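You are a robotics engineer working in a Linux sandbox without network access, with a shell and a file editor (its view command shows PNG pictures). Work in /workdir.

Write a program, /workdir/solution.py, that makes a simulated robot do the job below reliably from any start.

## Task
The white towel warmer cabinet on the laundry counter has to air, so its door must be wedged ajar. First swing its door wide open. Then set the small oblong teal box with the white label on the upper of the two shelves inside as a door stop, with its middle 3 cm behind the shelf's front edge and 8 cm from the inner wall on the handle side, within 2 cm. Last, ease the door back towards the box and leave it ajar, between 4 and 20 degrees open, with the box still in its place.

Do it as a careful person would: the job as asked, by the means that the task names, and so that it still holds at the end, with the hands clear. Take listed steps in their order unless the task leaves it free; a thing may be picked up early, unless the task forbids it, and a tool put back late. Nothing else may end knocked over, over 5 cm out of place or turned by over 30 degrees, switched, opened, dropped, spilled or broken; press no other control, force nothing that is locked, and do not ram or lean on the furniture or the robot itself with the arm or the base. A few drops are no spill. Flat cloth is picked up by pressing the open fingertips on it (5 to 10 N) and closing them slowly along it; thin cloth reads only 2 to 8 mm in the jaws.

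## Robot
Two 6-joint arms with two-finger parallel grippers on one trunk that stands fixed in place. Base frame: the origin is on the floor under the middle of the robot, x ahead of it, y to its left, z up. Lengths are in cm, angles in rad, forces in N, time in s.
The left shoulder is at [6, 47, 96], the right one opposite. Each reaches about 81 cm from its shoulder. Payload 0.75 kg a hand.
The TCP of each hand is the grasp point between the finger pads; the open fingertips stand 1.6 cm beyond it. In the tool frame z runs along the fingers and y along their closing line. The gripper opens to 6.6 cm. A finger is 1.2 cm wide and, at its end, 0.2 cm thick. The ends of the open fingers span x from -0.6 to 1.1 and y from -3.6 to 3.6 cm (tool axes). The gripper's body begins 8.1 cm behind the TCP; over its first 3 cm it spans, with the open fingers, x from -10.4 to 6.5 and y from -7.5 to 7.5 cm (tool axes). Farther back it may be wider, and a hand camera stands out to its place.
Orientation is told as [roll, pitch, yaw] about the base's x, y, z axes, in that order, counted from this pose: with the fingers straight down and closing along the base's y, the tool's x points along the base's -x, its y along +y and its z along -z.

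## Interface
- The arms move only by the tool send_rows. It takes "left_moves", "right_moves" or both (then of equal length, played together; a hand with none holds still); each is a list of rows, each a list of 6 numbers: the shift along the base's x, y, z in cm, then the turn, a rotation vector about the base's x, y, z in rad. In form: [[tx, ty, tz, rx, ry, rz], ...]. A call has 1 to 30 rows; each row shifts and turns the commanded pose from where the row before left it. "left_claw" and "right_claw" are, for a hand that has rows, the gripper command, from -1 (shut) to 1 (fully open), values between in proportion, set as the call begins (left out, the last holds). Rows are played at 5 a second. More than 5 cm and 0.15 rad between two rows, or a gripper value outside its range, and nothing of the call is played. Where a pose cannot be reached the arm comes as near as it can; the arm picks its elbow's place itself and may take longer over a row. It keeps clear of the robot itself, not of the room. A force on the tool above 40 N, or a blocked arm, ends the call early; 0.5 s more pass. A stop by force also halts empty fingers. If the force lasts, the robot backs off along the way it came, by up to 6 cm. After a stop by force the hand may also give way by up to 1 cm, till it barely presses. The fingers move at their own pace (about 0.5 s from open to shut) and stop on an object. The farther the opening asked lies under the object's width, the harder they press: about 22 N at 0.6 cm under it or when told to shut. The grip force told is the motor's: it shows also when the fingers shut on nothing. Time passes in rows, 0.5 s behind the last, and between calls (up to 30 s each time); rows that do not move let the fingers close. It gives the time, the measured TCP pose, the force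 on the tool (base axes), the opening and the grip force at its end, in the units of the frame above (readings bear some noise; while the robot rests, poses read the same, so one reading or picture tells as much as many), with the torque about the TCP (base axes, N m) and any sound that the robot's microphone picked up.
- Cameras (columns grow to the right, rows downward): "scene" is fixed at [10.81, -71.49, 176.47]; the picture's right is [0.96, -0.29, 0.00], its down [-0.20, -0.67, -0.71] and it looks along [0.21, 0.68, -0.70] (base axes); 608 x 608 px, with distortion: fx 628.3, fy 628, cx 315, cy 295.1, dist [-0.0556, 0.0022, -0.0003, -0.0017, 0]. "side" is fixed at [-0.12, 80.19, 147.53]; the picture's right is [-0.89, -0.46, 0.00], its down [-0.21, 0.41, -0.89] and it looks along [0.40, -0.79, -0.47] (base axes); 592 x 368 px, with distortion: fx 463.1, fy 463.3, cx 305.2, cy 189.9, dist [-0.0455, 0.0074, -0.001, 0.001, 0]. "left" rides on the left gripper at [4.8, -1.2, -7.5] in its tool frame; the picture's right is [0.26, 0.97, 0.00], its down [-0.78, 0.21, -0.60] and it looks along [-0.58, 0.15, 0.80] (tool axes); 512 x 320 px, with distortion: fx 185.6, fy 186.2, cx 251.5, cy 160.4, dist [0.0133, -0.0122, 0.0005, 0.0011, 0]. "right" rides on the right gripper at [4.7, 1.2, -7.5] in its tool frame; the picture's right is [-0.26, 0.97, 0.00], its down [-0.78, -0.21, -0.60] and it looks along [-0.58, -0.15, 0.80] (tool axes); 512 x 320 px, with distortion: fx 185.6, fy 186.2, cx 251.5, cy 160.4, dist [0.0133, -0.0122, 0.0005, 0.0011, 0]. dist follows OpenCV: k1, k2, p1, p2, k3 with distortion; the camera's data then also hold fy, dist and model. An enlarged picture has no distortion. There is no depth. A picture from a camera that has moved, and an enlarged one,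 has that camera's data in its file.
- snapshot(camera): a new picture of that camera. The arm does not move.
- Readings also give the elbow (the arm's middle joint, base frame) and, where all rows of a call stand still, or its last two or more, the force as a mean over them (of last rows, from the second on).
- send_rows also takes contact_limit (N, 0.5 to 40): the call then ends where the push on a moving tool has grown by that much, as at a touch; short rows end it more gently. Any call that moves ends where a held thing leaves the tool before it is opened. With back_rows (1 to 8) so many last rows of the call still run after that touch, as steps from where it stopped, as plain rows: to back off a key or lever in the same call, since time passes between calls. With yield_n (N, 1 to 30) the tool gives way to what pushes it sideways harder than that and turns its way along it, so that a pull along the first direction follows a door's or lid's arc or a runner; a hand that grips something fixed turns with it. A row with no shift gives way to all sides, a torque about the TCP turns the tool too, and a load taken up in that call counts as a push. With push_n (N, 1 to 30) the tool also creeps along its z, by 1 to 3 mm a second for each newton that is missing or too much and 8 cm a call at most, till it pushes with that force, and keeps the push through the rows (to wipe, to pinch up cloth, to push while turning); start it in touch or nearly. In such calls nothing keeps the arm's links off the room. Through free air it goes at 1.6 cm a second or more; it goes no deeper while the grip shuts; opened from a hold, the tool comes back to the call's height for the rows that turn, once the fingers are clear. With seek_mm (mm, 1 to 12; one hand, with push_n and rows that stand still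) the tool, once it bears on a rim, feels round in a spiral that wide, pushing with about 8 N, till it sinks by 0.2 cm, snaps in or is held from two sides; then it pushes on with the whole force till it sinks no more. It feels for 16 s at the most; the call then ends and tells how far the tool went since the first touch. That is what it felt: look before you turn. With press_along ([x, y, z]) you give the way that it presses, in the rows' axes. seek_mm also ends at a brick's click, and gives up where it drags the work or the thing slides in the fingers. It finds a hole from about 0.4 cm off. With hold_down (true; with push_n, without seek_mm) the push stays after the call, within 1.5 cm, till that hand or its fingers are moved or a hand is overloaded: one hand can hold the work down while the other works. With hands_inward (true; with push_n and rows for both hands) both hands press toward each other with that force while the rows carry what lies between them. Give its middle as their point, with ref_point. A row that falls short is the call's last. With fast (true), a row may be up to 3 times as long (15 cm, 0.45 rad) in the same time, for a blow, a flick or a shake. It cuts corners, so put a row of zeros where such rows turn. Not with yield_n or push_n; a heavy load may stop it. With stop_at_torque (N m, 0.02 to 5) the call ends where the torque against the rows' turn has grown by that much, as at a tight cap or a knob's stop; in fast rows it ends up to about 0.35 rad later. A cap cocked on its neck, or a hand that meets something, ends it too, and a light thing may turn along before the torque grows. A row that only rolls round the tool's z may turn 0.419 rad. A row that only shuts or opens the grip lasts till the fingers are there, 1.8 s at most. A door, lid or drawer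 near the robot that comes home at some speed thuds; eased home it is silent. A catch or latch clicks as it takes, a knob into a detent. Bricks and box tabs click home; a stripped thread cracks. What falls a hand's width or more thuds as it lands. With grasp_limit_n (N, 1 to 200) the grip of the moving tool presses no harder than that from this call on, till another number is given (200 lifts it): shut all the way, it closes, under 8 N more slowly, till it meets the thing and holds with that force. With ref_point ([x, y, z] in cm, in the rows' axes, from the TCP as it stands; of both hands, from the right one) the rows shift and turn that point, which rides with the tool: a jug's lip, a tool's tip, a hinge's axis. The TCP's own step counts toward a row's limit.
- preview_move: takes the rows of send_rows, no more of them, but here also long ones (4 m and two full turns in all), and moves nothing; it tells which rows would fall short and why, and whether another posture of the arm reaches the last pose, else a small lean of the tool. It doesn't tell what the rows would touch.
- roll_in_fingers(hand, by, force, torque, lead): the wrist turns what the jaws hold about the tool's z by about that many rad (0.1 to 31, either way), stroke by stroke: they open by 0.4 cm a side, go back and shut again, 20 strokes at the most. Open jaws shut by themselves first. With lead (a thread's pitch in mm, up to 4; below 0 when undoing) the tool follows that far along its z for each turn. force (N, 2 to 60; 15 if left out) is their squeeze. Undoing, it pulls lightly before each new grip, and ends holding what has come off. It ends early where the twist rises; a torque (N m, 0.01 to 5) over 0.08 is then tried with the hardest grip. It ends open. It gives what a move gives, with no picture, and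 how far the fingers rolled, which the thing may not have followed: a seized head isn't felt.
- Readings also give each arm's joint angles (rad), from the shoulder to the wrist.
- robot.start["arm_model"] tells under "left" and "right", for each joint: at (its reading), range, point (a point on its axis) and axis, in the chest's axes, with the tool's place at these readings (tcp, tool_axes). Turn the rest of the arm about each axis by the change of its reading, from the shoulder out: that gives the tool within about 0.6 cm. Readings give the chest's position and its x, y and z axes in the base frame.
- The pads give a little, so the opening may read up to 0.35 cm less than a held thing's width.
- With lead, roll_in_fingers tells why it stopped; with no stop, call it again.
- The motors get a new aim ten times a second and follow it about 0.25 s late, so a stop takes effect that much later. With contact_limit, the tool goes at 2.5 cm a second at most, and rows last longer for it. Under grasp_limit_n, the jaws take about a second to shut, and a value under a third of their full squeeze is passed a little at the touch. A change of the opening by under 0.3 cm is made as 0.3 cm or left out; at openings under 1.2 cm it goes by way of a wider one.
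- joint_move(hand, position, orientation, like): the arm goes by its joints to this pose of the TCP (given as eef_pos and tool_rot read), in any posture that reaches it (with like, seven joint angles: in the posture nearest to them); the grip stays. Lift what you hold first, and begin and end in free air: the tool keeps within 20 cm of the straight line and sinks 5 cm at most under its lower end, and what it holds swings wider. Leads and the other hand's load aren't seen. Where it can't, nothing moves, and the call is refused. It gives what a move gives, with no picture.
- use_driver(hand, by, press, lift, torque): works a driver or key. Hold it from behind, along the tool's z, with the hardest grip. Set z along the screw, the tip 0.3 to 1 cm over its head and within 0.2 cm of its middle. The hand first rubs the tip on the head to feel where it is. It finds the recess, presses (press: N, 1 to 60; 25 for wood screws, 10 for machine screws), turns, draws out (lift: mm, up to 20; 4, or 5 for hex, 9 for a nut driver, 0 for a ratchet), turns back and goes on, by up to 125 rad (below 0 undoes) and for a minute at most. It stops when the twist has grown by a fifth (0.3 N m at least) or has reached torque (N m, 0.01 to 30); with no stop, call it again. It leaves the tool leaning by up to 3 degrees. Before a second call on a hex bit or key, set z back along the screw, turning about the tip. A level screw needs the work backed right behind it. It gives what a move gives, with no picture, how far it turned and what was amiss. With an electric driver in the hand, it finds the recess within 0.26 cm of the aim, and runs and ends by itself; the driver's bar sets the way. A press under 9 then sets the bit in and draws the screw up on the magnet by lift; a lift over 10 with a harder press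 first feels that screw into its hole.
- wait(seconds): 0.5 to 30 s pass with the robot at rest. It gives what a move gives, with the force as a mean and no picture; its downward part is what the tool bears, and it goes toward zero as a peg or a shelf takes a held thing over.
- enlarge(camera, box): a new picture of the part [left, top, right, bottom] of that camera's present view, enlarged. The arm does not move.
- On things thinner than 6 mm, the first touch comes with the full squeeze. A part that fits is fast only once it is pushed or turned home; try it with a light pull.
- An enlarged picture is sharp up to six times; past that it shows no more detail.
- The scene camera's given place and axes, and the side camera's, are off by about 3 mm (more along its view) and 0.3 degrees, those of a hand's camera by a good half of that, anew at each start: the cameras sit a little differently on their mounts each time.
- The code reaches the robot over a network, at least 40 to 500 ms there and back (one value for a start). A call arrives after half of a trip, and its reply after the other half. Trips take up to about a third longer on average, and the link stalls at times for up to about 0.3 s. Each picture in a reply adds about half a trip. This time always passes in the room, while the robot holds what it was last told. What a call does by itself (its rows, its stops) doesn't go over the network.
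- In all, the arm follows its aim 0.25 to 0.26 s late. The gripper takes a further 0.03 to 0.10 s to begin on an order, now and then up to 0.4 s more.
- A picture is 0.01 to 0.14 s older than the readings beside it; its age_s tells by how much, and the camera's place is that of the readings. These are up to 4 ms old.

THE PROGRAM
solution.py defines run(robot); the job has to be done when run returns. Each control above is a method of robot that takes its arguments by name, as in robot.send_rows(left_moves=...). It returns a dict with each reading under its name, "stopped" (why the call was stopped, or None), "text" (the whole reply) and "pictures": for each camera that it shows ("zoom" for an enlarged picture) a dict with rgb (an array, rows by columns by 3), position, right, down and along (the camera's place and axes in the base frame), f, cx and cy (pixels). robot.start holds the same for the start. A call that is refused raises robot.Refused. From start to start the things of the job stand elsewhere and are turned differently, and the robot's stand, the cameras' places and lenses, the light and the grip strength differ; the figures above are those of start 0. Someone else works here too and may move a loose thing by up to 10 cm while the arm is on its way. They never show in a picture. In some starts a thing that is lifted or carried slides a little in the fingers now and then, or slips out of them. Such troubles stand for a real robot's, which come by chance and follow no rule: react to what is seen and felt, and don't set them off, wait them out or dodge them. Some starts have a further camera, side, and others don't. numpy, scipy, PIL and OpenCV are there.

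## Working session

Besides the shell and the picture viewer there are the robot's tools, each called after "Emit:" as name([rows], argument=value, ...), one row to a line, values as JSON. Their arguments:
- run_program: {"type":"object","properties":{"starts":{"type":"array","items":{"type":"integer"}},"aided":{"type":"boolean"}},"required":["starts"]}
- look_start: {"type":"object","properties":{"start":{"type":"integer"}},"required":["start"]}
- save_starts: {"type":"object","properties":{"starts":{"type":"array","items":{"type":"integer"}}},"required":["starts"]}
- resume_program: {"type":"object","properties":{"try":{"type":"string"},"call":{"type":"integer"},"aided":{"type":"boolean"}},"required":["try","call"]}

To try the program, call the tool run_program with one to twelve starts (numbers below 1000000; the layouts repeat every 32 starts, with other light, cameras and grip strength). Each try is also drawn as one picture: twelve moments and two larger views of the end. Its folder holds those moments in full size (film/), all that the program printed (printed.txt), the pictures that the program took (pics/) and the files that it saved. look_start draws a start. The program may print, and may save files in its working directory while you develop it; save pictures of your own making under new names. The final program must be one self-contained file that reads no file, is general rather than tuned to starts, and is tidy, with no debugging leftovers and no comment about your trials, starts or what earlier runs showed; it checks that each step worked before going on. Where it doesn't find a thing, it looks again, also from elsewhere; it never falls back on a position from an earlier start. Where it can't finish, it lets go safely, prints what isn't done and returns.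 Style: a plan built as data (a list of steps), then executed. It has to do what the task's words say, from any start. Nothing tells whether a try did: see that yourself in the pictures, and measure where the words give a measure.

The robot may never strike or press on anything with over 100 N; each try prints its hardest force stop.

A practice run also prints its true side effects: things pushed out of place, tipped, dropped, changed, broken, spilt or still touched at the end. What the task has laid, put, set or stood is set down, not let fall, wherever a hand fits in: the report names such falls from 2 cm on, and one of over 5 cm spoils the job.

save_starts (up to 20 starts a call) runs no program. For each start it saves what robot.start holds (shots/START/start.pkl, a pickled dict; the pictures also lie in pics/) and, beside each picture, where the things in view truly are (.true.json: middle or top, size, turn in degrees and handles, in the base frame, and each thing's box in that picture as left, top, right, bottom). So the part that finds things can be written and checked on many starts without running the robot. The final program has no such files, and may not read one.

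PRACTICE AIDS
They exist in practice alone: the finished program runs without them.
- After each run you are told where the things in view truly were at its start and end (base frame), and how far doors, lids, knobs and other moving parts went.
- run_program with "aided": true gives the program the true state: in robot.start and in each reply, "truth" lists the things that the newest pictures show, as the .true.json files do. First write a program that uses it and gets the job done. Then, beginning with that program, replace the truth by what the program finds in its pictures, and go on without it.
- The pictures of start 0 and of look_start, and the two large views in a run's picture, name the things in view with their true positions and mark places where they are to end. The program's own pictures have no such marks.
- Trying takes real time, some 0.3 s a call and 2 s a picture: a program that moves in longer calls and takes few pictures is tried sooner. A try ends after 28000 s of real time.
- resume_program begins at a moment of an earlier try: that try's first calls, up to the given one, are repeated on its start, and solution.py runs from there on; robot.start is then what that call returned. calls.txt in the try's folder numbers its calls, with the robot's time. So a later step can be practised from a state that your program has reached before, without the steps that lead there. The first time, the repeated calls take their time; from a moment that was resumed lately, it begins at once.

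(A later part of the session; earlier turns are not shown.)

```bash
cd /workdir && cat src/a_head.py src/e_see.py
```

```text
"""Wedges the towel warmer's door ajar with the teal box.

The cabinet, its door and the box are found by fitting their shapes to the edges and colours in
the pictures. The cabinet in a hand's own picture also shows where that hand truly is, which
corrects the soft arm's readings. PLAN, at the end, lists the steps; run() carries them out.

Lengths are in cm and angles in rad. The cabinet's frame has its origin on the floor under
the door's hinge, x into the cabinet, y towards the hinge side and z up.
"""
import itertools
from collections import namedtuple
from functools import cached_property

import cv2
import numpy as np
from scipy.optimize import least_squares
from scipy.spatial.transform import Rotation

DEG = np.pi / 180
HANDS = ("left", "right")
OTHER = {"left": "right", "right": "left"}

# The cabinet's shape and what stands round it, as (low corner, high corner) in its frame.
DOOR = ((0.0, -41.8, 87.1), (2.6, 0.2, 114.9))
BODY = ((3.3, -41.8, 86.9), (30.9, 0.3, 114.9))
PLINTH = ((1.5, -41.3, 82.2), (29.5, -0.3, 86.9))
MOUTH = ((-38.8, 89.7), (-2.8, 112.1))
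RIM = ((-40.4, 87.9), (-1.2, 113.9))
SHELF_FRONT, SHELF_Z = 3.9, 100.8
SHELF = ((SHELF_FRONT, MOUTH[0][0], SHELF_Z - 1.2), (28.0, MOUTH[1][0], SHELF_Z))
HANDLE = np.array([-4.0, -38.3, 101.0])
COUNTER_Z = 81.0
COUNTER = ((-23.5, -200.0, 0.0), (35.0, 4.3, COUNTER_Z))
WALLS = (((-31.5, 7.7, 0.0), (200.0, 25.0, 250.0)),
         ((34.5, -200.0, 0.0), (200.0, 25.0, 250.0)),
         ((-200.0, 7.7, 0.0), (-105.0, 25.0, 250.0)),
         ((-5.0, 25.0, 0.0), (200.0, 150.0, 250.0)),
         ((0.0, -200.0, 150.0), (35.0, 7.7, 250.0)))
BOX_SIZE = np.array([11.0, 5.6, 5.5])
BOX = (-BOX_SIZE / 2, BOX_SIZE / 2)

# What the task asks for: the box's middle in the cabinet's frame, and the door's angles.
BOX_GOAL = np.array([SHELF_FRONT + 3.0, MOUTH[0][0] + 8.0, SHELF_Z + BOX_SIZE[2] / 2])
WIDE, AJAR = 96 * DEG, 11 * DEG


# ---------------------------------------------------------------- seeing

EDGE_BINS, SCALES = 8, (1.2, 1.7, 2.5, 4, 6, 9, 14)
EDGE, PLAIN, BUSY, RED, DARK, TEAL, WHITE = -1, *range(EDGE_BINS, EDGE_BINS + 6)

# Levels of evidence, and the least lead of the door's best angle over all others.
SEEN, CLEAR, SURE = 25, 35, 70
DOOR_LEAD = 12

# Corners (x, y from the pad, z) of two convex pieces that cover a finger in its own camera.
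FINGER_HULLS = ([(x, y, 1.7) for x in (-0.6, 1.1) for y in (-0.05, 0.3)] + [
    (x, y, -4.3) for x, y in ((-2.6, -0.05), (2.2, -0.05), (2.2, 2.6), (-2.6, 2.6))],
    [(x, y, z) for x in (-2.6, 2.6) for y in (-0.05, 4.2) for z in (-3.4, -6.0)])


def blur(image, sigma):
    return cv2.GaussianBlur(image, (0, 0), sigma)


def ramp(values, low, high):
    return np.clip((values - low) / (high - low), 0, 1)


class View:
    """A picture with maps of its cues; what the robot hides in it counts for nothing."""

    def __init__(self, picture):
        self.picture = picture
        self.frame = pose(picture["position"], np.transpose([picture[k] for k in ("right", "down", "along")]))
        self.size = np.array(picture["rgb"].shape[1::-1])
        self.hidden = np.zeros(picture["rgb"].shape[:2], np.uint8)
        self.rgb = blur(picture["rgb"].astype(np.float32), 0.9)
        self.blurred = {}

    def pixels(self, points):
        """Pixels of points in the camera's axes, and which of them lie in the picture."""
        p = self.picture
        depth = np.maximum(points[..., 2], 0.1)
        x, y = points[..., 0] / depth, points[..., 1] / depth
        k1, k2, p1, p2, k3 = p.get("dist", np.zeros(5))
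        r2 = np.minimum(x * x + y * y, 3.0)
        gain = 1 + r2 * (k1 + r2 * (k2 + r2 * k3))
        u = (x * gain + 2 * p1 * x * y + p2 * (r2 + 2 * x * x)) * p["f"] + p["cx"]
        v = (y * gain + 2 * p2 * x * y + p1 * (r2 + 2 * y * y)) * p.get("fy", p["f"]) + p["cy"]
        inside = (points[..., 2] > 0.5) & (u > 1) & (v > 1) & (u < self.size[0] - 2) & (v < self.size[1] - 2)
        return np.stack([u, v], -1), inside

    def project(self, points):
        return self.pixels(apply(inv(self.frame), points))

    def read(self, image, points):
        """The image's values at the points; 0 for those outside it."""
        uv, inside = self.project(points)
        u, v = np.where(inside[:, None], uv.round(), 0).astype(int).T
        return inside * image[..., v, u]

    def hide_balls(self, middles, radii):
        seen = apply(inv(self.frame), middles)
        for (u, v), depth, radius in zip(self.pixels(seen)[0], seen[:, 2], radii):
            if depth > radius + 2 and max(abs(u), abs(v)) < 3000:
                cv2.circle(self.hidden, (int(u), int(v)), int((radius + 0.7) * self.picture["f"] / depth), 1, -1)

    def hide_fingers(self, tool, opening):
        for side, corners in itertools.product((-1, 1), FINGER_HULLS):
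            points = (np.array(corners) + (0, opening / 2, 0)) * (1, side, 1)
            outline = self.project(apply(tool, points))[0].clip(-5000, 5000).astype(np.int32)
            cv2.fillConvexPoly(self.hidden, cv2.convexHull(outline), 1)
        near = cv2.dilate(self.hidden, np.ones((25, 25), np.uint8))
        black = (self.rgb.max(2) < 0.4 * np.percentile(self.rgb.max(2), 90)) & (self.teal() < 0.3)
        self.hidden = cv2.dilate(near & black.astype(np.uint8), np.ones((7, 7), np.uint8))

    def teal(self):
        red, green, blue = np.moveaxis(self.rgb, 2, 0)
        return ramp((np.minimum(green, 1.15 * blue) - red) / (green + 25), -0.02, 0.14)

    @cached_property
    def cues(self):
        """Maps of the edges, one for each direction, and of the kinds of surface."""
        logs = np.log(self.rgb + 70)
        colour = np.dstack([logs.mean(2), 2 * (logs[..., 0] - logs[..., 1]), 1.7 * (logs[..., 1] - logs[..., 2])])
        gx, gy = (cv2.Sobel(blur(colour, 0.6), cv2.CV_32F, *d) / 8 for d in ((1, 0), (0, 1)))
        along, across = (gx * gx - gy * gy).sum(2), 2 * (gx * gy).sum(2)
        strength, normal = np.sqrt(np.hypot(along, across)), np.arctan2(across, along) / 2
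        rows, columns = np.indices(strength.shape, np.float32)
        crest = np.all([strength >= cv2.remap(strength, columns + s * np.cos(normal), rows + s * np.sin(normal),
                                              cv2.INTER_LINEAR) for s in (-1, 1)], 0)
        grain = 1.6 * np.percentile(strength, 30)
        edge = crest * (0.7 * ramp(strength, grain, grain + 0.009) + 0.3 * ramp(strength, grain, 0.05))
        cues = [edge * ramp(np.cos(2 * normal - 2 * np.pi * b / EDGE_BINS), 0.4, 0.92) for b in range(EDGE_BINS)]
        red, green, blue = np.moveaxis(self.rgb, 2, 0)
        bright = self.rgb.mean(2) / np.percentile(self.rgb.mean(2), 90)
        detail = np.abs(logs.mean(2) - cv2.medianBlur(logs.mean(2), 5)) + 1.5 * strength
        bluish = blur(np.log((blue + 8) / np.sqrt((red + 8) * (green + 8))), 1.0)
        white = ramp(bluish - np.percentile(bluish[bright > 0.6], 30), 0.03, 0.1) * ramp(bright, 0.35, 0.6)
        cues += [ramp(bright, 0.35, 0.6) - 1 - ramp(blur(edge, 1.5), 0, 0.2), ramp(blur(detail, 1.0), 0.015, 0.07),
                 ramp(red / (np.maximum(green, blue) + 10), 1.5, 2.0) * ramp(blue / (green + 5), 0.55, 0.75),
                 1 - ramp(bright, 0.4, 0.75), self.teal(), white * (1 - self.teal())]
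        usual = [0] * EDGE_BINS + [-0.4, 0.2, 0.1, 0.5, 0.4, 0.45]
        return [((cue - u) * (self.hidden == 0)).astype(np.float32) for cue, u in zip(cues, usual)]

    def maps(self, scale):
        """All cues blurred to a scale in pixels, one under the other."""
        scale = min(SCALES, key=lambda s: abs(np.log(s / scale)))
        if scale not in self.blurred:
            lines = [np.minimum(blur(c, scale) * scale * 2.5, 1) for c in self.cues[:EDGE_BINS]]
            lines = [m - 0.8 * cv2.blur(m, (int(6 * scale) + 15,) * 2) for m in lines]
            self.blurred[scale] = np.vstack(lines + [blur(c, 0.8 * scale) for c in self.cues[EDGE_BINS:]])
        return self.blurred[scale]

    def tint(self, points):
        """How teal or red the picture is round each of the points."""
        maps = self.maps(6).reshape(-1, *self.hidden.shape)
        return self.read(np.maximum(maps[TEAL] + 0.3, maps[RED]), points).clip(0)

    def traced(self, frame, marks):
        """The share of the edge marks, as far as the picture could show them, that lies on edges."""
        points, onward = apply(frame, marks[:, :3]), apply(frame, marks[:, :3] + marks[:, 3:6])
        lengths = np.linalg.norm(self.project(onward)[0] - self.project(points)[0], axis=1)
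        lengths *= self.read(self.hidden == 0, points)
        edges = self.maps(1.7).reshape(-1, *self.hidden.shape)[:EDGE_BINS].max(0)
        return lengths @ (self.read(edges, points) > 0.25) / max(lengths.sum(), 60)

    def evidence(self, frames, marks, middle, scale):
        """How well the marks fit at each of the frames, which all lie near the frame middle."""
        if not len(marks):
            return np.zeros(len(frames))
        points, ways, cues, weights = marks[:, :3], marks[:, 3:6], marks[:, 6], marks[:, 7]
        places = self.project(apply(middle, points))[0]
        way = self.project(apply(middle, points + ways))[0] - places
        bins = np.round(np.arctan2(way[:, 0], -way[:, 1]) / np.pi * EDGE_BINS) % EDGE_BINS
        edges = cues == EDGE
        weights = weights.copy()
        weights[edges] /= crowding(places[edges], way[edges], max(scale, 1))
        uv, inside = self.pixels(apply((inv(self.frame) @ frames).astype(np.float32), points).astype(np.float32))
        uv[..., 1] += np.where(edges, bins, cues) * self.size[1]
        uv[~inside] = -10
        return cv2.remap(self.maps(scale), uv.astype(np.float32), None, cv2.INTER_LINEAR) @ weights


def crowding(places, ways, scale):
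    """For each edge mark, how many such marks lie on the same stretch of a line in the picture."""
    places, ways = (np.ascontiguousarray(a, np.float32).view(np.complex64) for a in (places, ways))
    lengths = np.abs(ways) + 1e-6
    off = (places.T - places) * np.conj(ways) / lengths
    near = (1 - np.abs(off.real) / np.maximum(lengths, 2)).clip(0) * (1 - np.abs(off.imag) / (2.5 * scale)).clip(0)
    return near.sum(1)


def dots(points, cue, weight, way=(0, 0, 0)):
    """Marks: rows of a point, the step to the next on an edge, the cue expected there and a weight."""
    points = np.reshape(points, (-1, 3))
    count = len(points)
    return np.column_stack([points, np.broadcast_to(way, points.shape), np.full(count, cue), np.full(count, weight)])


def stroke(a, b, cue=EDGE, weight=1.0, pitch=1.5):
    a, b = np.array(a, float), np.array(b, float)
    count = max(int(np.linalg.norm(b - a) / pitch), 1)
    return dots(a + np.outer((np.arange(count) + 0.5) / count, b - a), cue, weight, (b - a) / count)


def patch(low, high, eye, weights, pitch=4.0):
    """Marks over a flat rectangle for each cue in weights; a slanting view counts for less."""
    points = options(*(np.linspace(a, b, int((b - a) / pitch) + 1 + (b > a)) for a, b in zip(low, high))).T
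    sight = points - eye
    slant = np.abs(sight[:, np.argmin(np.subtract(high, low))]) / np.linalg.norm(sight, axis=1)
    return np.vstack([dots(points, cue, weight * slant) for cue, weight in weights.items()])


def outline(corners, rounding, eye, crease=0.3, pitch=1.5):
    """Edge marks of a block with rounded edges as it is seen from the eye."""
    inner = np.array(corners, float) + [[rounding], [-rounding]]
    marks = [np.zeros((0, 8))]
    for axis, sides in itertools.product(range(3), itertools.product((0, 1), repeat=2)):
        others = [a for a in range(3) if a != axis]
        ends, outward = inner.copy(), np.zeros((2, 3))
        ends[:, others] = inner[sides, others]
        outward[(0, 1), others] = 2 * np.array(sides) - 1
        facing = outward @ (eye - ends[0]) > rounding
        if facing.all() and crease:
            marks.append(stroke(*(ends + 0.7 * rounding * outward.sum(0)), weight=crease, pitch=pitch))
        elif facing.any() and not facing.all():
            rim = np.cross(eye - ends[0], np.eye(3)[axis])
            rim *= np.sign(rim @ outward[~facing][0]) / np.linalg.norm(rim)
            marks.append(stroke(*(ends + rounding * rim), pitch=pitch))
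    return np.vstack(marks)


def unshaded(marks, eye, blocks, shrink=0.35):
    """The marks that none of the blocks hides from the eye; all in the marks' frame."""
    keep = np.ones(len(marks), bool)
    for frame, corners in blocks:
        start, end = apply(inv(frame), eye), apply(inv(frame), marks[:, :3])
        limits = np.array(corners, float) + [[shrink], [-shrink]]
        shares = (limits[:, None] - start) / (end - start + 1e-9)
        keep &= np.maximum(shares.min(0).max(1), 0) >= np.minimum(shares.max(0).min(1), 1)
    return marks[keep]


def cabinet_blocks(angle):
    return [(np.eye(4), c) for c in (BODY, PLINTH, WALLS[0])] + [(door_frame(np.eye(4), angle), DOOR)]


def body_marks(eye, angle):
    """What the cabinet's body shows to an eye in its frame."""
    front = BODY[0][0]
    marks = [outline(BODY, 0.8, eye), outline(PLINTH, 0.4, eye) * ([1] * 7 + [0.7]),
             patch((1.2, -36.2, 83.7), (1.2, -35.4, 85.1), eye, {RED: 3.0}, 0.7),
             patch((5, BODY[0][1], 89), (28, BODY[0][1], 113), eye, {PLAIN: 0.7, WHITE: 1.2}),
             patch((5, -40, BODY[1][2]), (28, -2, BODY[1][2]), eye, {WHITE: 0.6}),
             patch((-16, -54, COUNTER_Z), (24, 0, COUNTER_Z), eye, {WHITE: -0.6}, 5),
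             patch((front, -35, 92), (front, -7, 109), eye, {DARK: 1.2})]
    for (y0, z0), (y1, z1) in (MOUTH, RIM):
        marks += [stroke((front, y0 + 1, z), (front, y1 - 1, z)) for z in (z0, z1)]
        marks += [stroke((front, y, z0 + 1), (front, y, z1 - 1)) for y in (y0, y1)]
    marks += [stroke((SHELF_FRONT, -38, z), (SHELF_FRONT, -3.6, z), weight=0.7) for z in (SHELF_Z, SHELF_Z - 1.2)]
    marks = np.vstack(marks)
    blocks = cabinet_blocks(angle)
    inner = (marks[:, 0] == SHELF_FRONT) & (eye[0] < 0)
    return np.vstack([unshaded(marks[~inner], eye, blocks), unshaded(marks[inner], eye, blocks[1:])])


def door_marks(eye, angle):
    """What the door shows, in the door's frame, to an eye in the cabinet's frame."""
    back = inv(door_frame(np.eye(4), angle))
    eye = apply(back, eye)
    sweep = np.linspace(0, np.pi, 21)
    bow = np.stack([HANDLE[0] * np.sin(sweep) ** 0.55, 0 * sweep + HANDLE[1], HANDLE[2] + 5 * np.cos(sweep)], 1)
    rosettes = [(-0.2, HANDLE[1] + 0.7 * np.cos(a), HANDLE[2] + z + 0.7 * np.sin(a))
                for z in (-5, 5) for a in np.arange(6) * np.pi / 3]
    marks = [outline(DOOR, 0.8, eye), dots(np.nan_to_num(bow), BUSY, 1.3), dots(rosettes, BUSY, 1.0),
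             stroke((0, -17.5, 111.1), (0, -11, 111.1), BUSY, 1.0, 1.0),
             patch((0, -33, 89), (0, -2, 108), eye, {PLAIN: 1.0, WHITE: 1.2}),
             patch((DOOR[1][0], -40, 89), (DOOR[1][0], -2, 113), eye, {PLAIN: 0.7, WHITE: 0.9})]
    marks += [stroke((0, HANDLE[1] + y, 92), (0, HANDLE[1] + y, 110), PLAIN, 0.4) for y in (-2.2, 2.6)]
    return unshaded(np.vstack(marks), eye, [(back @ frame, corners) for frame, corners in cabinet_blocks(angle)])


def climb(judge, start, spread, scales, rng, count=300):
    """The parameters near start with the most evidence, sought from coarse scales to fine ones.

    judge(parameters, middle, scale) gives the evidence; spread is how far each may be off.
    """
    start, spread = np.array(start, float), np.array(spread, float)
    middle, cloud = start, np.diag(spread ** 2) * 1.5
    for scale in scales:
        for _ in range(4):
            tries = np.vstack([middle, rng.multivariate_normal(middle, cloud, count)])
            cost = (((tries - start) / np.maximum(spread, 1e-9)) ** 2).sum(1)
            merit = judge(tries, middle, scale) - 0.7 * cost
            best = tries[np.argsort(-merit)[:count // 10]]
            cloud = 0.25 * cloud + 0.9 * (best - middle).T @ (best - middle) / len(best)
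            middle = best.mean(0)
    return middle, float(judge(middle[None], middle, scales[-1])[0])


def cabinet_evidence(view, frames, angles, middle, angle, scale):
    eye = apply(inv(middle), view.frame[:3, 3])
    return (view.evidence(frames, body_marks(eye, angle), middle, scale)
            + view.evidence(door_frame(frames, angles), door_marks(eye, angle), door_frame(middle, angle), scale))


def on_floor(parameters):
    """Frames from rows of x, y, z and yaw."""
    return pose(parameters[..., :3], rot(2, parameters[..., 3]))


def cabinet_judge(views):
    return lambda tries, middle, scale: sum(
        cabinet_evidence(view, on_floor(tries), 0.0, on_floor(middle), 0.0, scale) for view in views)


def search_cabinet(views, rng):
    """The shut cabinet's x, y, z and yaw, the evidence for them and its lead over any other place."""
    judge, found = cabinet_judge(views), []
    cell = options(np.arange(-9, 10, 1.5), np.arange(-9, 10, 1.5), [0], np.array([-4, 0, 4]) * DEG).T
    for middle in options((52, 71), np.arange(-30, 70, 19), [0], np.arange(-24, 25, 12) * DEG).T:
        merit = judge(middle + cell, middle, 4)
        found.append((merit.max(), middle + cell[merit.argmax()]))
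    fits = [climb(judge, seed, (2, 2, 0, 3 * DEG), (2.5, 1.7), rng, 120)
            for _, seed in sorted(found, key=lambda f: -f[0])[:5]]
    best, merit = max(fits, key=lambda fit: fit[1])
    rival = max([m for p, m in fits if np.linalg.norm(p[:2] - best[:2]) > 5], default=0.0)
    return best, merit, merit - rival


def fit_tool(view, tool, cabinet, angle, doubt, rng):
    """The tool's true pose as the cabinet in its camera shows it, and the evidence for that."""
    def judge(tries, middle, scale):
        return cabinet_evidence(view, tool @ inv(moved(tool, tries)) @ cabinet, tries[:, 6],
                                tool @ inv(moved(tool, middle)) @ cabinet, middle[6], scale)

    spread = [doubt] * 3 + [3 * DEG * doubt] * 3 + [0.7 * DEG * (angle > DEG)]
    best, merit = max((climb(judge, np.r_[np.zeros(6), angle], spread, scales, rng)
                       for scales in ((9, 6, 4, 2.5, 1.7), (6, 4, 2.5, 1.7), (4, 2.5, 1.7))), key=lambda fit: fit[1])
    return moved(tool, best), merit


def fit_door(views, cabinet, expected):
    """The door's angle, and by how much its evidence stands out; the expected angle has a head start."""
    def evidence(angles):
        return np.array([sum(cabinet_evidence(view, cabinet[None], a, cabinet, a, 1.7)[0] for view in views)
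                         - min(((a - expected) / (3 * DEG)) ** 2, 14) for a in angles])

    angles = np.arange(0, 106, 1.5) * DEG
    merit = evidence(angles)
    near = (angles[merit.argmax()] + np.arange(-1, 1.1, 0.5) * DEG).clip(0)
    fine = evidence(near)
    angle = near[fine.argmax()]
    return angle, fine.max() - merit[np.abs(angles - angle) > 8 * DEG].max()


def box_marks(eye):
    """What the box shows to an eye in its frame, whichever of its sides is up."""
    half = BOX_SIZE / 2
    edges = outline((0.04 - half, half - 0.04), 0.15, eye, 0.6, 0.45)
    rim = edges[edges[:, 7] == 1]
    outward = np.cross(rim[:, 3:6], rim[:, :3] - eye)
    outward *= (np.sign((outward * rim[:, :3]).sum(1)) / np.linalg.norm(outward, axis=1))[:, None]
    marks = [edges, dots(rim[:, :3] + 0.6 * outward, TEAL, -0.6)]
    for axis in np.flatnonzero(np.abs(eye) > half):
        low, high = 0.5 - half, half - 0.5
        low[axis] = high[axis] = np.sign(eye[axis]) * half[axis]
        if axis:
            marks.append(patch(low, high, eye, {TEAL: 1.0}, 0.9))
        else:
            corners = [(low[0], y, z) for y, z in ((-2.3, -2.3), (2.3, -2.3), (2.3, 2.3), (-2.3, 2.3))]
            marks += [stroke(corners[k - 1], corners[k], RED, 0.8, 0.45) for k in range(4)]
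    return np.vstack(marks)


def shown_box_marks(view, box, blocks):
    """The box's marks that none of the blocks hides from the view."""
    back = inv(box)
    eye = apply(back, view.frame[:3, 3])
    return unshaded(box_marks(eye), eye, [(back @ frame, corners) for frame, corners in blocks])


def box_evidence(views, frames, middle, scale, blocks):
    """The evidence for the box at each of the frames, at a scale in cm; blocks are what may hide it."""
    total = 0
    for view in views:
        pixels = scale * view.picture["f"] / np.linalg.norm(view.frame[:3, 3] - middle[:3, 3])
        total = total + view.evidence(frames, shown_box_marks(view, middle, blocks), middle, pixels)
    return total


def fit_box(views, box, spread, blocks, rng, scales=(0.8, 0.5, 0.3, 0.15, 0.08), count=300):
    """The box's pose near the given one, and the evidence for it."""
    def judge(tries, middle, scale):
        return box_evidence(views, moved(box, tries), moved(box, middle), scale, blocks)

    best, merit = climb(judge, np.zeros(6), spread, scales, rng, count)
    return moved(box, best), merit


def sight_box(view, box, doubt, blocks, rng):
    """The box's pose if the view shows it near the given one, whose turn is in doubt by an angle; else None."""
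    box, merit = fit_box([view], box, (1, 1, 0.5, doubt, doubt, 2.5 * doubt), blocks, rng)
    marks = shown_box_marks(view, box, blocks)
    rim = marks[(marks[:, 6] == EDGE) & (marks[:, 7] == 1)]
    return box if merit > SEEN and view.traced(box, rim) > 0.75 else None


def learn_marks(view, box):
    """The lines that the view shows on the box's faces, as marks in its frame."""
    eye, half, points = apply(inv(box), view.frame[:3, 3]), BOX_SIZE / 2, []
    for axis in np.flatnonzero(np.abs(eye) > half):
        spans = [np.arange(-h - 0.1, h + 0.1, 0.04) for h in half]
        spans[axis] = [np.sign(eye[axis]) * half[axis]]
        points.append(options(*spans).T)
    points = np.vstack(points)
    edges = view.read(np.array(view.cues[:EDGE_BINS]), apply(box, points))
    clear = np.flatnonzero(edges.max(0) > 0.7)
    clear = clear[::len(clear) // 400 + 1]
    return dots(points[clear], edges.argmax(0)[clear], 100 / max(len(clear), 1))


def fit_grasp(view, marks, grasp, slide, swing, rng):
    """The grasp, after a slide or a swing of up to so much between the pads, and the evidence for it.

    The view's frame is given in the tool's.
    """
    def judge(tries, middle, scale):
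        return view.evidence(moved(inv(grasp), tries), marks, moved(inv(grasp), middle), scale)

    steps = np.arange(-slide, slide, 0.12)
    shifts, seeds = options(steps, [0], steps, [0], [0], [0]).T, [np.zeros(6)]
    for angle in np.linspace(-swing, swing, 9):
        tries = shifts + (0, 0, 0, 0, angle, 0)
        seeds.append(tries[judge(tries, seeds[0], 4).argmax()])
    fits = [climb(judge, seed, (0.3, 0.08, 0.3, 0, swing / 10, 0), (4, 2.5, 1.7), rng, 120) for seed in seeds]
    best, merit = max(fits, key=lambda fit: fit[1] - np.abs(fit[0]) @ (0.5, 0, 0.5, 0, 20, 0))
    return squared(inv(moved(inv(grasp), best))), merit


def search_box(views, cabinet, blocks, rng):
    """The best of the poses in which the box may rest on the counter or inside the cabinet."""
    floors = [((-25, 14), (-86, 3), COUNTER_Z), ((4, 16), (-38, -3), SHELF_Z), ((4, 16), (-38, -3), MOUTH[0][1])]
    places = apply(cabinet, np.vstack([options(np.arange(*us), np.arange(*vs), [z]).T for us, vs, z in floors]))
    tint = sum(view.tint(places + (0, 0, 3)) for view in views)
    rests = [pose((0, 0, BOX_SIZE[2] / 2), rot(2, yaw)) for yaw in np.arange(0, 180, 20) * DEG]
    rests += [pose((0, 0, BOX_SIZE[0] / 2), aim(yaw, 0)) for yaw in np.arange(0, 90, 30) * DEG]
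    cell = options(*[np.arange(-3.5, 4, 0.7)] * 2, [0], [0], [0], [0]).T
    found = []
    while tint.max() > 0.05 and len(found) < 8 * len(rests):
        seed = places[tint.argmax()]
        tint[np.linalg.norm(places - seed, axis=1) < 5] = 0
        for rest in shifted(np.array(rests), seed):
            merit = box_evidence(views, moved(rest, cell), rest, 0.5, blocks)
            found.append((merit.max(), moved(rest, cell[merit.argmax()])))
    fits = [fit_box(views, box, (1, 1, 0.3, DEG, DEG, 10 * DEG), blocks, rng, (0.4, 0.2, 0.1), 120)
            for _, box in sorted(found, key=lambda f: -f[0])[:6]]
    return max(fits, key=lambda fit: fit[1], default=(None, 0.0))
```

```bash
cd /workdir && cat src/b_geom.py src/d_plan.py src/f_rig.py
```

```text
# ---------------------------------------------------------------- geometry

def options(*values):
    """All combinations of the values, one array for each kind."""
    return np.array(list(itertools.product(*values)), float).T


def rot(axis, angle):
    """Rotation matrices about the axis 0, 1 or 2, for one angle or an array of them."""
    angle = np.asarray(angle, float)
    i, j = (axis + 1) % 3, (axis + 2) % 3
    m = np.zeros(angle.shape + (3, 3))
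    m[..., axis, axis] = 1
    m[..., i, i] = m[..., j, j] = np.cos(angle)
    m[..., j, i] = np.sin(angle)
    m[..., i, j] = -np.sin(angle)
    return m


def pose(place=(0, 0, 0), turn=np.eye(3)):
    """4 x 4 poses from places and rotation matrices."""
    place, turn = np.asarray(place, float), np.asarray(turn, float)
    m = np.zeros(np.broadcast_shapes(place.shape[:-1], turn.shape[:-2]) + (4, 4))
    m[..., :3, :3], m[..., :3, 3], m[..., 3, 3] = turn, place, 1
    return m


def apply(frame, points):
    return np.asarray(points, float) @ np.swapaxes(frame[..., :3, :3], -1, -2) + (
        frame[..., None, :3, 3] if frame.ndim > 2 else frame[:3, 3])


def inv(frame):
    return np.linalg.inv(frame)


def shifted(frame, shift):
    """The pose moved along the base's axes."""
    return pose(shift) @ frame


def backed(tool, distance):
    """The tool's pose drawn back along its fingers."""
    return tool @ pose((0, 0, -distance))


def moved(frame, parameters):
    """The pose shifted and then turned about its own origin, by rows of six numbers."""
    turn = Rotation.from_rotvec(parameters[..., 3:6]).as_matrix()
    return pose(frame[:3, 3] + parameters[..., :3], turn @ frame[:3, :3])


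def change(a, b):
    """The six numbers that move pose a to pose b."""
    turn = Rotation.from_matrix(b[..., :3, :3] @ np.swapaxes(a[..., :3, :3], -1, -2))
    return np.concatenate([b[..., :3, 3] - a[..., :3, 3], turn.as_rotvec()], -1)


def apart(a, b):
    """How far two poses are apart, with a turn of 10 degrees counted as about 2 cm."""
    gap = change(a, b)
    return max(np.linalg.norm(gap[:3]), 12 * np.linalg.norm(gap[3:]))


def wrap(angle):
    return (angle + np.pi) % (2 * np.pi) - np.pi


def aim(heading, dip, roll=0.0):
    """Tool axes with the fingers pointing along a heading and dipping below the level."""
    return rot(2, heading) @ rot(1, np.pi / 2 + np.asarray(dip)) @ rot(2, roll)


def line(a, b, count):
    return moved(a, np.outer(np.linspace(0, 1, count), change(a, b)))


def door_frame(cabinet, angle):
    return cabinet @ pose(turn=rot(2, -np.asarray(angle)))


def box_distance(points, frame, corners):
    """Signed distance of points from a block that is given by two corners in a frame."""
    low, high = np.asarray(corners, float)
    d = np.abs(apply(inv(frame), points) - (low + high) / 2) - (high - low) / 2
    return np.linalg.norm(np.maximum(d, 0), axis=-1) + np.minimum(d.max(-1), 0)


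# ---------------------------------------------------------------- choosing poses

HANDLE_BLOCK = ((-4.6, -39.0, 95.0), (0.0, -37.6, 107.0))
CLUTTER = (COUNTER[0], (*COUNTER[1][:2], COUNTER_Z + 6))
CASING = ((BODY[0], (BODY[1][0], MOUTH[0][0], BODY[1][2])), ((BODY[0][0], MOUTH[1][0], BODY[0][2]), BODY[1]),
          ((*BODY[0][:2], MOUTH[1][1]), BODY[1]))
SILL = (BODY[0], (*BODY[1][:2], MOUTH[0][1]))
COUNTER_PLACES = [(-14, y, COUNTER_Z + BOX_SIZE[2] / 2) for y in (-44, -36, -28)]
LEAD_IN = 7 * DEG

# Where a hand looks from: its place, heading and dip in the cabinet's frame.
SHELF_LOOKOUT = (BOX_GOAL + (-23, 0, 6), 0.0, 38 * DEG)
GAP_LOOKOUT = (np.array([-9.0, -52.0, 109.0]), 60 * DEG, 40 * DEG)
BOX_LOOKOUTS = [(np.array([-24.0, y, 104.0]), 0.0, 68 * DEG) for y in (-42, -22, -62)] + [SHELF_LOOKOUT]

# Margins in cm: the least that will do, and one that needs no bettering.
SAFE, GOOD = 1.2, 3.0


def room_blocks(cabinet, solids=(BODY, COUNTER)):
    """What the arms keep clear of, as (frame, corners)."""
    return [(cabinet, c) for c in (*solids, PLINTH, *WALLS)] + [(np.eye(4), c) for c in ROBOT_BLOCKS]


def door_blocks(cabinet, angle):
    return [(door_frame(cabinet, angle), c) for c in (DOOR, HANDLE_BLOCK)]


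def rate(arm, tools, opening, blocks, touched=()):
    """Margin of tool poses: the lesser of their clearance and their room in the joints, in cm.

    The fingers may come near the blocks in touched; their load is left out. Also gives the joint angles.
    """
    q, room = arm.solve(tools)
    margin = np.where(room > 0, SAFE + 10 * room, 10 * room)
    reached = room > 0
    if reached.any():
        gap = arm.gaps(q[reached], opening, blocks)[:, :LOAD_FROM].min(1)
        middles, radii = arm.balls(q[reached], opening)
        for block in touched:
            gap = np.minimum(gap, (box_distance(middles, *block) - radii)[:, :FINGERS_FROM].min(1))
        margin[reached] = np.minimum(margin[reached], gap)
    return margin, q


def rate_stages(arm, stages):
    """Margins [stage, candidate] of moves through stages (tools, opening, blocks, touched)."""
    margins, postures = zip(*(rate(arm, *stage) for stage in stages))
    margins = np.array(margins)
    margins[1:][np.abs(np.diff(postures, axis=0)).max(-1) > 2.0] = -1
    return margins


def handle_grasps():
    """Tool poses on the handle in the door's frame, and a penalty for the slanting ones."""
    heading, dip = options(np.arange(-30, 51, 10) * DEG, np.arange(20, 56, 5) * DEG)
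    return pose(HANDLE + (0.2, 0, 0), aim(heading, dip)), np.abs(heading) + np.abs(dip - 30 * DEG)


def plan_pull(arms, cabinet, angles, blocks):
    """For each of the angles the best (margin, hand, grasp) to pull the door there by its handle."""
    grasps, penalty = handle_grasps()
    best = [(-np.inf, None, None)] * len(angles)
    for hand, arm in arms.items():
        near = backed(grasps, 7)
        stages = [(door_frame(cabinet, a) @ grasps, 1.0, blocks, door_blocks(cabinet, a)) for a in angles]
        held = np.minimum.accumulate(rate_stages(arm, stages))
        away = np.array([rate(arm, door_frame(cabinet, a) @ near, JAW_OPEN,
                              blocks + door_blocks(cabinet, a))[0] for a in angles])
        for k, margin in enumerate(np.minimum(held, np.minimum(away, away[0]))):
            n = np.argmax(np.minimum(margin, GOOD) - 0.5 * penalty)
            if margin[n] > best[k][0]:
                best[k] = (margin[n], hand, grasps[n])
    return best


def push_styles():
    """Ways to hold the shut fingers against the door: radius, height, follow, slant, dip, roll."""
    return options((27, 33, 39), (99, 111.5), (0, 0.6), np.arange(-75, 76, 25) * DEG,
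                   np.array([15, 35, 55, 75, 90]) * DEG, np.array([-90, 0, 90]) * DEG).T


def push_poses(arm, cabinet, angle, styles, opening_it):
    """Tool poses in which the shut fingers just touch the door's inner or outer face."""
    radius, height, follow, slant, dip, roll = styles.T
    door = door_frame(cabinet, angle)
    side, face = (1, DOOR[1][0]) if opening_it else (-1, DOOR[0][0])
    place = apply(door, np.stack([np.full_like(radius, face), -radius, height], 1))
    bearing = np.arctan2(*(place - arm.shoulder).T[1::-1])
    halfway = apply(door_frame(cabinet, 55 * DEG), HANDLE) - arm.shoulder
    with_door = np.arctan2(halfway[1], halfway[0]) + 55 * DEG - angle
    turn = aim(bearing + follow * wrap(with_door - bearing) + slant, dip, roll)
    fingers = np.array([(x, s * y, z, r) for s in (-1, 1) for x, y, z, r in FINGER_BALLS])
    tools = pose(place + 6 * side * door[:3, 0], turn)
    for _ in range(4):
        gap = (box_distance(apply(tools, fingers[:, :3]), door, DOOR) - fingers[:, 3]).min(1)
        tools[:, :3, 3] -= side * gap[:, None] * door[:3, 0]
    return tools


def rate_pushes(arm, cabinet, angles, opening_it, blocks):
    """Margins [angle, style] while pushing, and where the hand waits just off the door."""
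    styles = push_styles()
    lead = -LEAD_IN if opening_it else LEAD_IN
    stages, off = [], []
    for angle in angles:
        door, handle = door_blocks(cabinet, angle)
        tools = push_poses(arm, cabinet, angle, styles, opening_it)
        stages.append((tools, 0.0, blocks + [handle], [door]))
        tools = push_poses(arm, cabinet, angle + lead, styles, opening_it)
        off.append(rate(arm, tools, 0.0, blocks + [door, handle])[0])
    return rate_stages(arm, stages), np.array(off)


def plan_push(arms, cabinet, start, goal, blocks):
    """The best (margin, hand, style, angle) for a push from start to goal, or for its first part."""
    angles = np.linspace(start, goal, int(abs(goal - start) / (7 * DEG)) + 2)
    styles = push_styles()
    rated = {hand: rate_pushes(arm, cabinet, angles, goal > start, blocks) for hand, arm in arms.items()}

    def best(first, last):
        found = []
        for hand, (on, off) in rated.items():
            margin = np.minimum(on[first:last + 1].min(0), np.minimum(off[first], off[last]))
            n = np.argmax(np.minimum(margin, GOOD + 1) + 0.2 * on[first:last + 1].mean(0).clip(max=6))
            found.append((margin[n], hand, styles[n], angles[last]))
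        return max(found, key=lambda f: f[0])

    last = len(angles) - 1
    whole = best(0, last)
    parts = [(min(best(0, k)[0], best(k, last)[0]), k) for k in range(1, last)]
    if whole[0] >= GOOD - 0.5 or not parts or whole[0] >= max(parts)[0] - 0.5:
        return whole
    return best(0, max(parts)[1])


def plan_rest(arm, q, blocks, keep_off):
    """A folded tool pose near the posture q, clear of the blocks and well away from those in keep_off."""
    postures = options(np.arange(-120, 121, 10) * DEG, np.arange(-1.0, 0.1, 0.25), (1.2, 1.6, 2.0, 2.4),
                       (0, q[3].clip(-1.5, 1.5)), (0.8, 1.3, 1.8), (0, q[5].clip(-1.5, 1.5))).T
    postures = postures[arm.room(postures) > 0.15]
    gap = np.minimum(arm.gaps(postures, JAW_OPEN, blocks).min(1), 5)
    away = np.minimum(arm.gaps(postures, JAW_OPEN, keep_off, False).min(1), 14)
    return arm.links(postures[np.argmax(3 * gap + away - 3 * joint_span(postures, q))])[2]


def plan_look(arms, cabinet, lookout, blocks):
    """The best (margin, hand, tool) to look from about a place, heading and dip in the cabinet's frame."""
    place, heading, dip = lookout
    swerve, up, ahead = options(np.arange(-30, 31, 15) * DEG, (0, 3), (-3, 0, 3))
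    tools = cabinet @ pose(place + np.stack([ahead, 0 * up, up], 1), aim(heading + swerve, dip))
    penalty = np.abs(swerve) + 0.03 * (np.abs(ahead) + up)
    margins = {hand: np.minimum(rate(arm, tools, JAW_OPEN, blocks)[0], GOOD) - penalty for hand, arm in arms.items()}
    hand = max(margins, key=lambda h: margins[h].max())
    return margins[hand].max(), hand, tools[margins[hand].argmax()]


def box_grasps():
    """Tool poses on the box in its frame, and a penalty for the shallow and the less handy ones."""
    along, up, dip = options((-3.6, -3.0, -2.2, 0.0, 2.2), (-0.2, 0.6), np.r_[25:50:5, 60:121:15] * DEG)
    grasps = pose(np.stack([along, 0 * up, up], 1), aim(0, dip))
    palm = np.array(PALM_BALLS)
    free = (box_distance(apply(grasps, palm[:, :3]), np.eye(4), BOX) - palm[:, 3]).min(1) > 1.5
    return grasps[free], (0.03 * np.abs(along) + 0.3 * up + 0.3 * np.abs(dip - 32 * DEG))[free]


def squared(grasp):
    """The grasp as it is once the pads have drawn the box to their middle and lie flat on it."""
    return pose(grasp[:3, 3] * (1, 0, 1), aim(0, np.arctan2(-grasp[2, 2], grasp[0, 2])))


def way_out(cabinet, box):
    """The shifts that take the box from where it rests into free air."""
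    depth, _, height = apply(inv(cabinet), box[:3, 3])
    if height < MOUTH[0][1]:
        return [np.array([0, 0, 4.0])]
    return [np.array([0, 0, 2.3]), cabinet[:3, :3] @ (-6.5 - depth, 0, 2.3)]


def rate_handling(arm, cabinet, angle, box, grasps):
    """Margins for taking the box from a pose, or for leaving it there, with each of the grasps."""
    tools = box @ grasps
    blocks = room_blocks(cabinet, CASING) + door_blocks(cabinet, angle)
    floors = [(cabinet, c) for c in (COUNTER, SILL, SHELF)]
    stages = [backed(tools, 9), tools] + [shifted(tools, shift) for shift in way_out(cabinet, box)]
    return rate_stages(arm, [(stage, JAW_OPEN, blocks, floors) for stage in stages]).min(0)


def resting_poses(cabinet, places):
    """Box poses at the places in the cabinet's frame; the straight ones first."""
    return np.array([cabinet @ pose(place, rot(2, (yaw + flip) * DEG))
                     for yaw in (0, -5, 5, -10, 10) for place in places for flip in (0, 180)])


def plan_set_down(arm, cabinet, angle, grasps, boxes):
    """For each grasp the best margin for leaving the box in one of the poses, and that pose.

    A nearly straight elbow is avoided, as the joints' friction then reads as a large force.
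    """
    margins = np.array([rate_handling(arm, cabinet, angle, box, grasps) for box in boxes])
    stretch = (1.0 - arm.solve(boxes[:, None] @ grasps)[0][..., 2]).clip(0)
    best = np.argmax(np.minimum(margins, 2.0) - 2.5 * stretch - 0.3 * np.linspace(0, 1, len(boxes))[:, None], 0)
    return margins[best, np.arange(len(grasps))], boxes[best]


def plan_pick(arms, cabinet, angle, box):
    """The best (margin, hand, box, grasp), with the box's frame turned to suit the grasp.

    A grasp that also serves on the shelf comes first, then one that can lay the box down better.
    """
    grasps, penalty = box_grasps()
    turns = [pose(turn=rot(2, flip) @ rot(0, roll)) for flip, roll in options((0, np.pi), np.arange(4) * np.pi / 2).T]
    for places in ([BOX_GOAL], COUNTER_PLACES):
        found = []
        for hand, arm in arms.items():
            leaving = plan_set_down(arm, cabinet, angle, grasps, resting_poses(cabinet, places))[0]
            for turn in turns:
                margin = np.minimum(rate_handling(arm, cabinet, angle, box @ turn, grasps), leaving)
                merit = np.minimum(margin, 2.2) - penalty
                found.append((merit.max(), margin[merit.argmax()], hand, box @ turn, grasps[merit.argmax()]))
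        best = max(found, key=lambda f: f[0])[1:]
        if best[0] >= SAFE:
            break
    return best


# ---------------------------------------------------------------- moving the arms

class Rig:
    """The robot's controls in terms of true tool poses, with the newest readings."""

    def __init__(self, robot):
        self.robot, self.reading = robot, robot.start
        self.arms = {hand: Arm(hand, robot.start) for hand in HANDS}
        self.trims = {camera: np.eye(4) for camera in robot.start["pictures"] if camera not in HANDS}
        self.rng = np.random.default_rng(0)
        self.stopped = False

    def joints(self, hand):
        return self.arms[hand].joints(self.reading)

    def tool(self, hand):
        return self.arms[hand].links(self.joints(hand))[2]

    def opening(self, hand):
        return self.reading[hand + "_grip_width"]

    def view(self, camera):
        """A new picture, with its camera put where it has been found to be."""
        view = View(self.robot.snapshot(camera=camera)["pictures"][camera])
        if camera in HANDS:
            roll, pitch, yaw = self.reading[camera + "_tool_rot"]
            read = pose(self.reading[camera + "_eef_pos"], rot(2, yaw) @ rot(1, pitch) @ rot(0, roll) @ rot(1, np.pi))
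            view.frame = self.tool(camera) @ inv(read) @ view.frame
            view.hide_fingers(self.tool(camera), self.opening(camera))
        else:
            view.frame = self.trims[camera] @ view.frame
        for hand in set(HANDS) - {camera}:
            middles, radii = self.arms[hand].balls(self.joints(hand), self.opening(hand))
            view.hide_balls(middles[0], radii)
        return view

    def fixed_views(self):
        return [self.view(camera) for camera in self.trims]

    def send(self, hand, rows, **settings):
        """Plays the rows; tells whether they ran without a stop."""
        self.reading = self.robot.send_rows(**{hand + "_moves": rows.tolist()}, **settings)
        self.stopped = bool(self.reading["stopped"])
        return not self.stopped

    def grip(self, hand, opening):
        """Opens or shuts the fingers; gives the opening that they reach."""
        if abs(self.opening(hand) - opening) > 0.15:
            self.send(hand, np.zeros((6, 6)), **{hand + "_claw": 2 * opening / JAW_OPEN - 1})
        return self.opening(hand)

    def follow(self, hand, tools, step):
        """Moves through the poses by step cm a row; tells whether the hand got to the last."""
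        arm = self.arms[hand]
        way = np.vstack([line(a, b, 5)[1:] for a, b in zip([self.tool(hand), *tools], tools)])
        postures = np.vstack([self.joints(hand), arm.solve(way)[0]])
        reads = arm.links(postures - arm.offsets)[2]
        moves = change(reads[:-1], reads[1:])
        shifts, turns = np.linalg.norm(moves.reshape(-1, 2, 3), axis=2).T
        swings = np.abs(wrap(np.diff(postures, axis=0))).max(1)
        costs = np.max([shifts / step, turns / (0.04 * step), swings / 0.16], 0) + 1e-6
        along = np.r_[0, np.cumsum(costs)]
        marks = np.linspace(0, along[-1], int(along[-1]) + 2)
        parts = np.minimum(np.searchsorted(along, marks, "right"), len(costs)) - 1
        aims = np.array([moved(reads[i], moves[i] * (at - along[i]) / costs[i]) for i, at in zip(parts, marks)])
        for part in np.array_split(np.arange(1, len(aims)), len(aims) // 20 + 1):
            if not self.send(hand, change(aims[part - 1], aims[part])):
                return False
            if apart(arm.links(self.joints(hand) - arm.offsets)[2], aims[part[-1]]) > 3.0:
                return False
        return True

    def draw_back(self, hand, distance):
        """Backs the hand away along its fingers, taking the move up again after a stop."""
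        target = backed(self.tool(hand), distance)
        return any(self.follow(hand, [target], 1.0) for _ in range(3))

    def settle(self, hand, target, within=0.3, rounds=4):
        """Takes out what the soft joints have left between the hand and the pose."""
        for _ in range(rounds):
            if apart(self.tool(hand), target) < within or not self.follow(hand, [target], 1.0):
                break
        return apart(self.tool(hand), target) < 1.2

    def route(self, hand, target, blocks, care):
        """Tool poses from here to the target, or None. Care, from 0 to 1, widens the margins on the way."""
        arm, opening = self.arms[hand], self.opening(hand)
        ends = np.array([self.joints(hand), arm.solve(target)[0]])
        radii = arm.balls(ends, opening)[1]
        wanted = np.r_[care * np.array([0.9, 0.4, 0.08]), np.full_like(radii, 0.35 + 0.15 * care)]

        def margins(q):
            """The bends of elbow and wrist, the room in the joints, and each ball's gap in tens of cm."""
            return np.column_stack([q[:, 2], q[:, 4], arm.room(q), arm.gaps(q, opening, blocks) / 10])

        at_ends = margins(ends)

        def slack(q):
            far = np.maximum(np.linalg.norm(q[:, None] - ends, axis=-1, keepdims=True) - 0.1, 0)
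            return (margins(q) - np.minimum((at_ends - 0.04 + 0.4 * far).min(1), wanted)).min(1)

        way = line(self.tool(hand), target, 40)
        postures = arm.solve(way)[0]
        if np.abs(np.diff(np.vstack([ends[0], postures]), axis=0)).max() < 0.25 and slack(postures).min() >= 0:
            return way
        corners = find_route(*ends, slack, self.rng)
        if corners is None:
            return None
        return arm.links(np.vstack([np.linspace(a, b, int(np.abs(b - a).max() / 0.03) + 2)[1:]
                                    for a, b in itertools.pairwise(corners)]))[2]

    def travel(self, hand, target, blocks, step=2.5):
        """Moves through free air, round the blocks and the other arm; tells whether the hand got there."""
        blocks = blocks + self.arms[OTHER[hand]].blocks(self.joints(OTHER[hand]))
        for _ in range(4):
            ways = (self.route(hand, target, blocks, care) for care in (1, 0.5, 0))
            way = next((way for way in ways if way is not None), None)
            if way is None:
                break
            if self.follow(hand, way, step):
                return True
            if self.stopped:
                break
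        return False
```

```bash
cd /workdir && cat show.py | head -40; ls runs/027_start2021/pics | head -80; cat runs/027_start2021/printed.txt | tail -20
```

```text
"""show.py run n1 n2 ... : overlays of logged fits"""
import sys,pickle
from vis import *
def load(run): return pickle.load(open(run.rstrip('/')+'/log.pkl','rb'))
def ev(e):
    pic=dict(e['pic']);pic['rgb']=cv2.imdecode(pic['rgb'],1)
    return mkview(pic,e['reading'],e['cam'])
if __name__=='__main__':
    L=load(sys.argv[1]);ns=[int(a) for a in sys.argv[2:] if a.isdigit()];raw='raw' in sys.argv
    ims=[];labs=[]
    for e in L:
        if e['n'] in ns:
            v,g=ev(e);sc=2 if e['cam'] in HANDS else 1.6
            im=draw(v,[],sc,not raw)
            if not raw:
                for kind,vf,fr,a,m in e['fits']:
                    v.frame=vf
                    for f,mk in (cabitems(v,fr,a) if kind=='cab' else boxitems(v,fr)):
                        uv,ok=v.project(apply(f,mk[:,:3]))
                        for p,c in zip(uv[ok],mk[ok,6]):
                            if c in(-1,10): cv2.circle(im,tuple((((p+.5)*sc-.5)*16).astype(int)),16,COL[int(c)] if kind=='cab' else (0,255,255),-1,cv2.LINE_AA,4)
            ims.append(im);labs.append('#%d %s '%(e['n'],e['cam'])+' '.join('%s%.0f'%(f[0][0],f[4]) for f in e['fits']))
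    c=1 if len(ims)==1 else 2 if len(ims)<=6 else 3
    mont(ims,'v/show.png',c,{1:1024,2:900,3:640}[c],labs)
000_left.json
000_left.png
000_right.json
000_right.png
000_scene.json
000_scene.png
000_side.json
000_side.png
001_scene.json
001_scene.png
002_side.json
002_side.png
005_left.json
005_left.png
007_left.json
007_left.png
010_left.json
010_left.png
022_scene.json
022_scene.png
023_side.json
023_side.png
031_scene.json
031_scene.png
032_side.json
032_side.png
035_scene.json
035_scene.png
036_side.json
036_side.png
040_left.json
040_left.png
041_scene.json
041_scene.png
042_side.json
042_side.png
043_scene.json
043_scene.png
044_side.json
044_side.png
046_left.json
046_left.png
048_scene.json
048_scene.png
049_side.json
049_side.png
052_left.json
052_left.png
054_left.json
054_left.png
057_left.json
057_left.png
062_left.json
062_left.png
064_left.json
064_left.png
069_left.json
069_left.png
073_left.json
073_left.png
074_left.json
074_left.png
081_scene.json
081_scene.png
082_side.json
082_side.png
086_left.json
086_left.png
089_left.json
089_left.png
091_left.json
091_left.png
096_left.json
096_left.png
098_left.json
098_left.png
106_left.json
106_left.png
112_left.json
112_left.png
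did not work: set the box on the upper shelf
```

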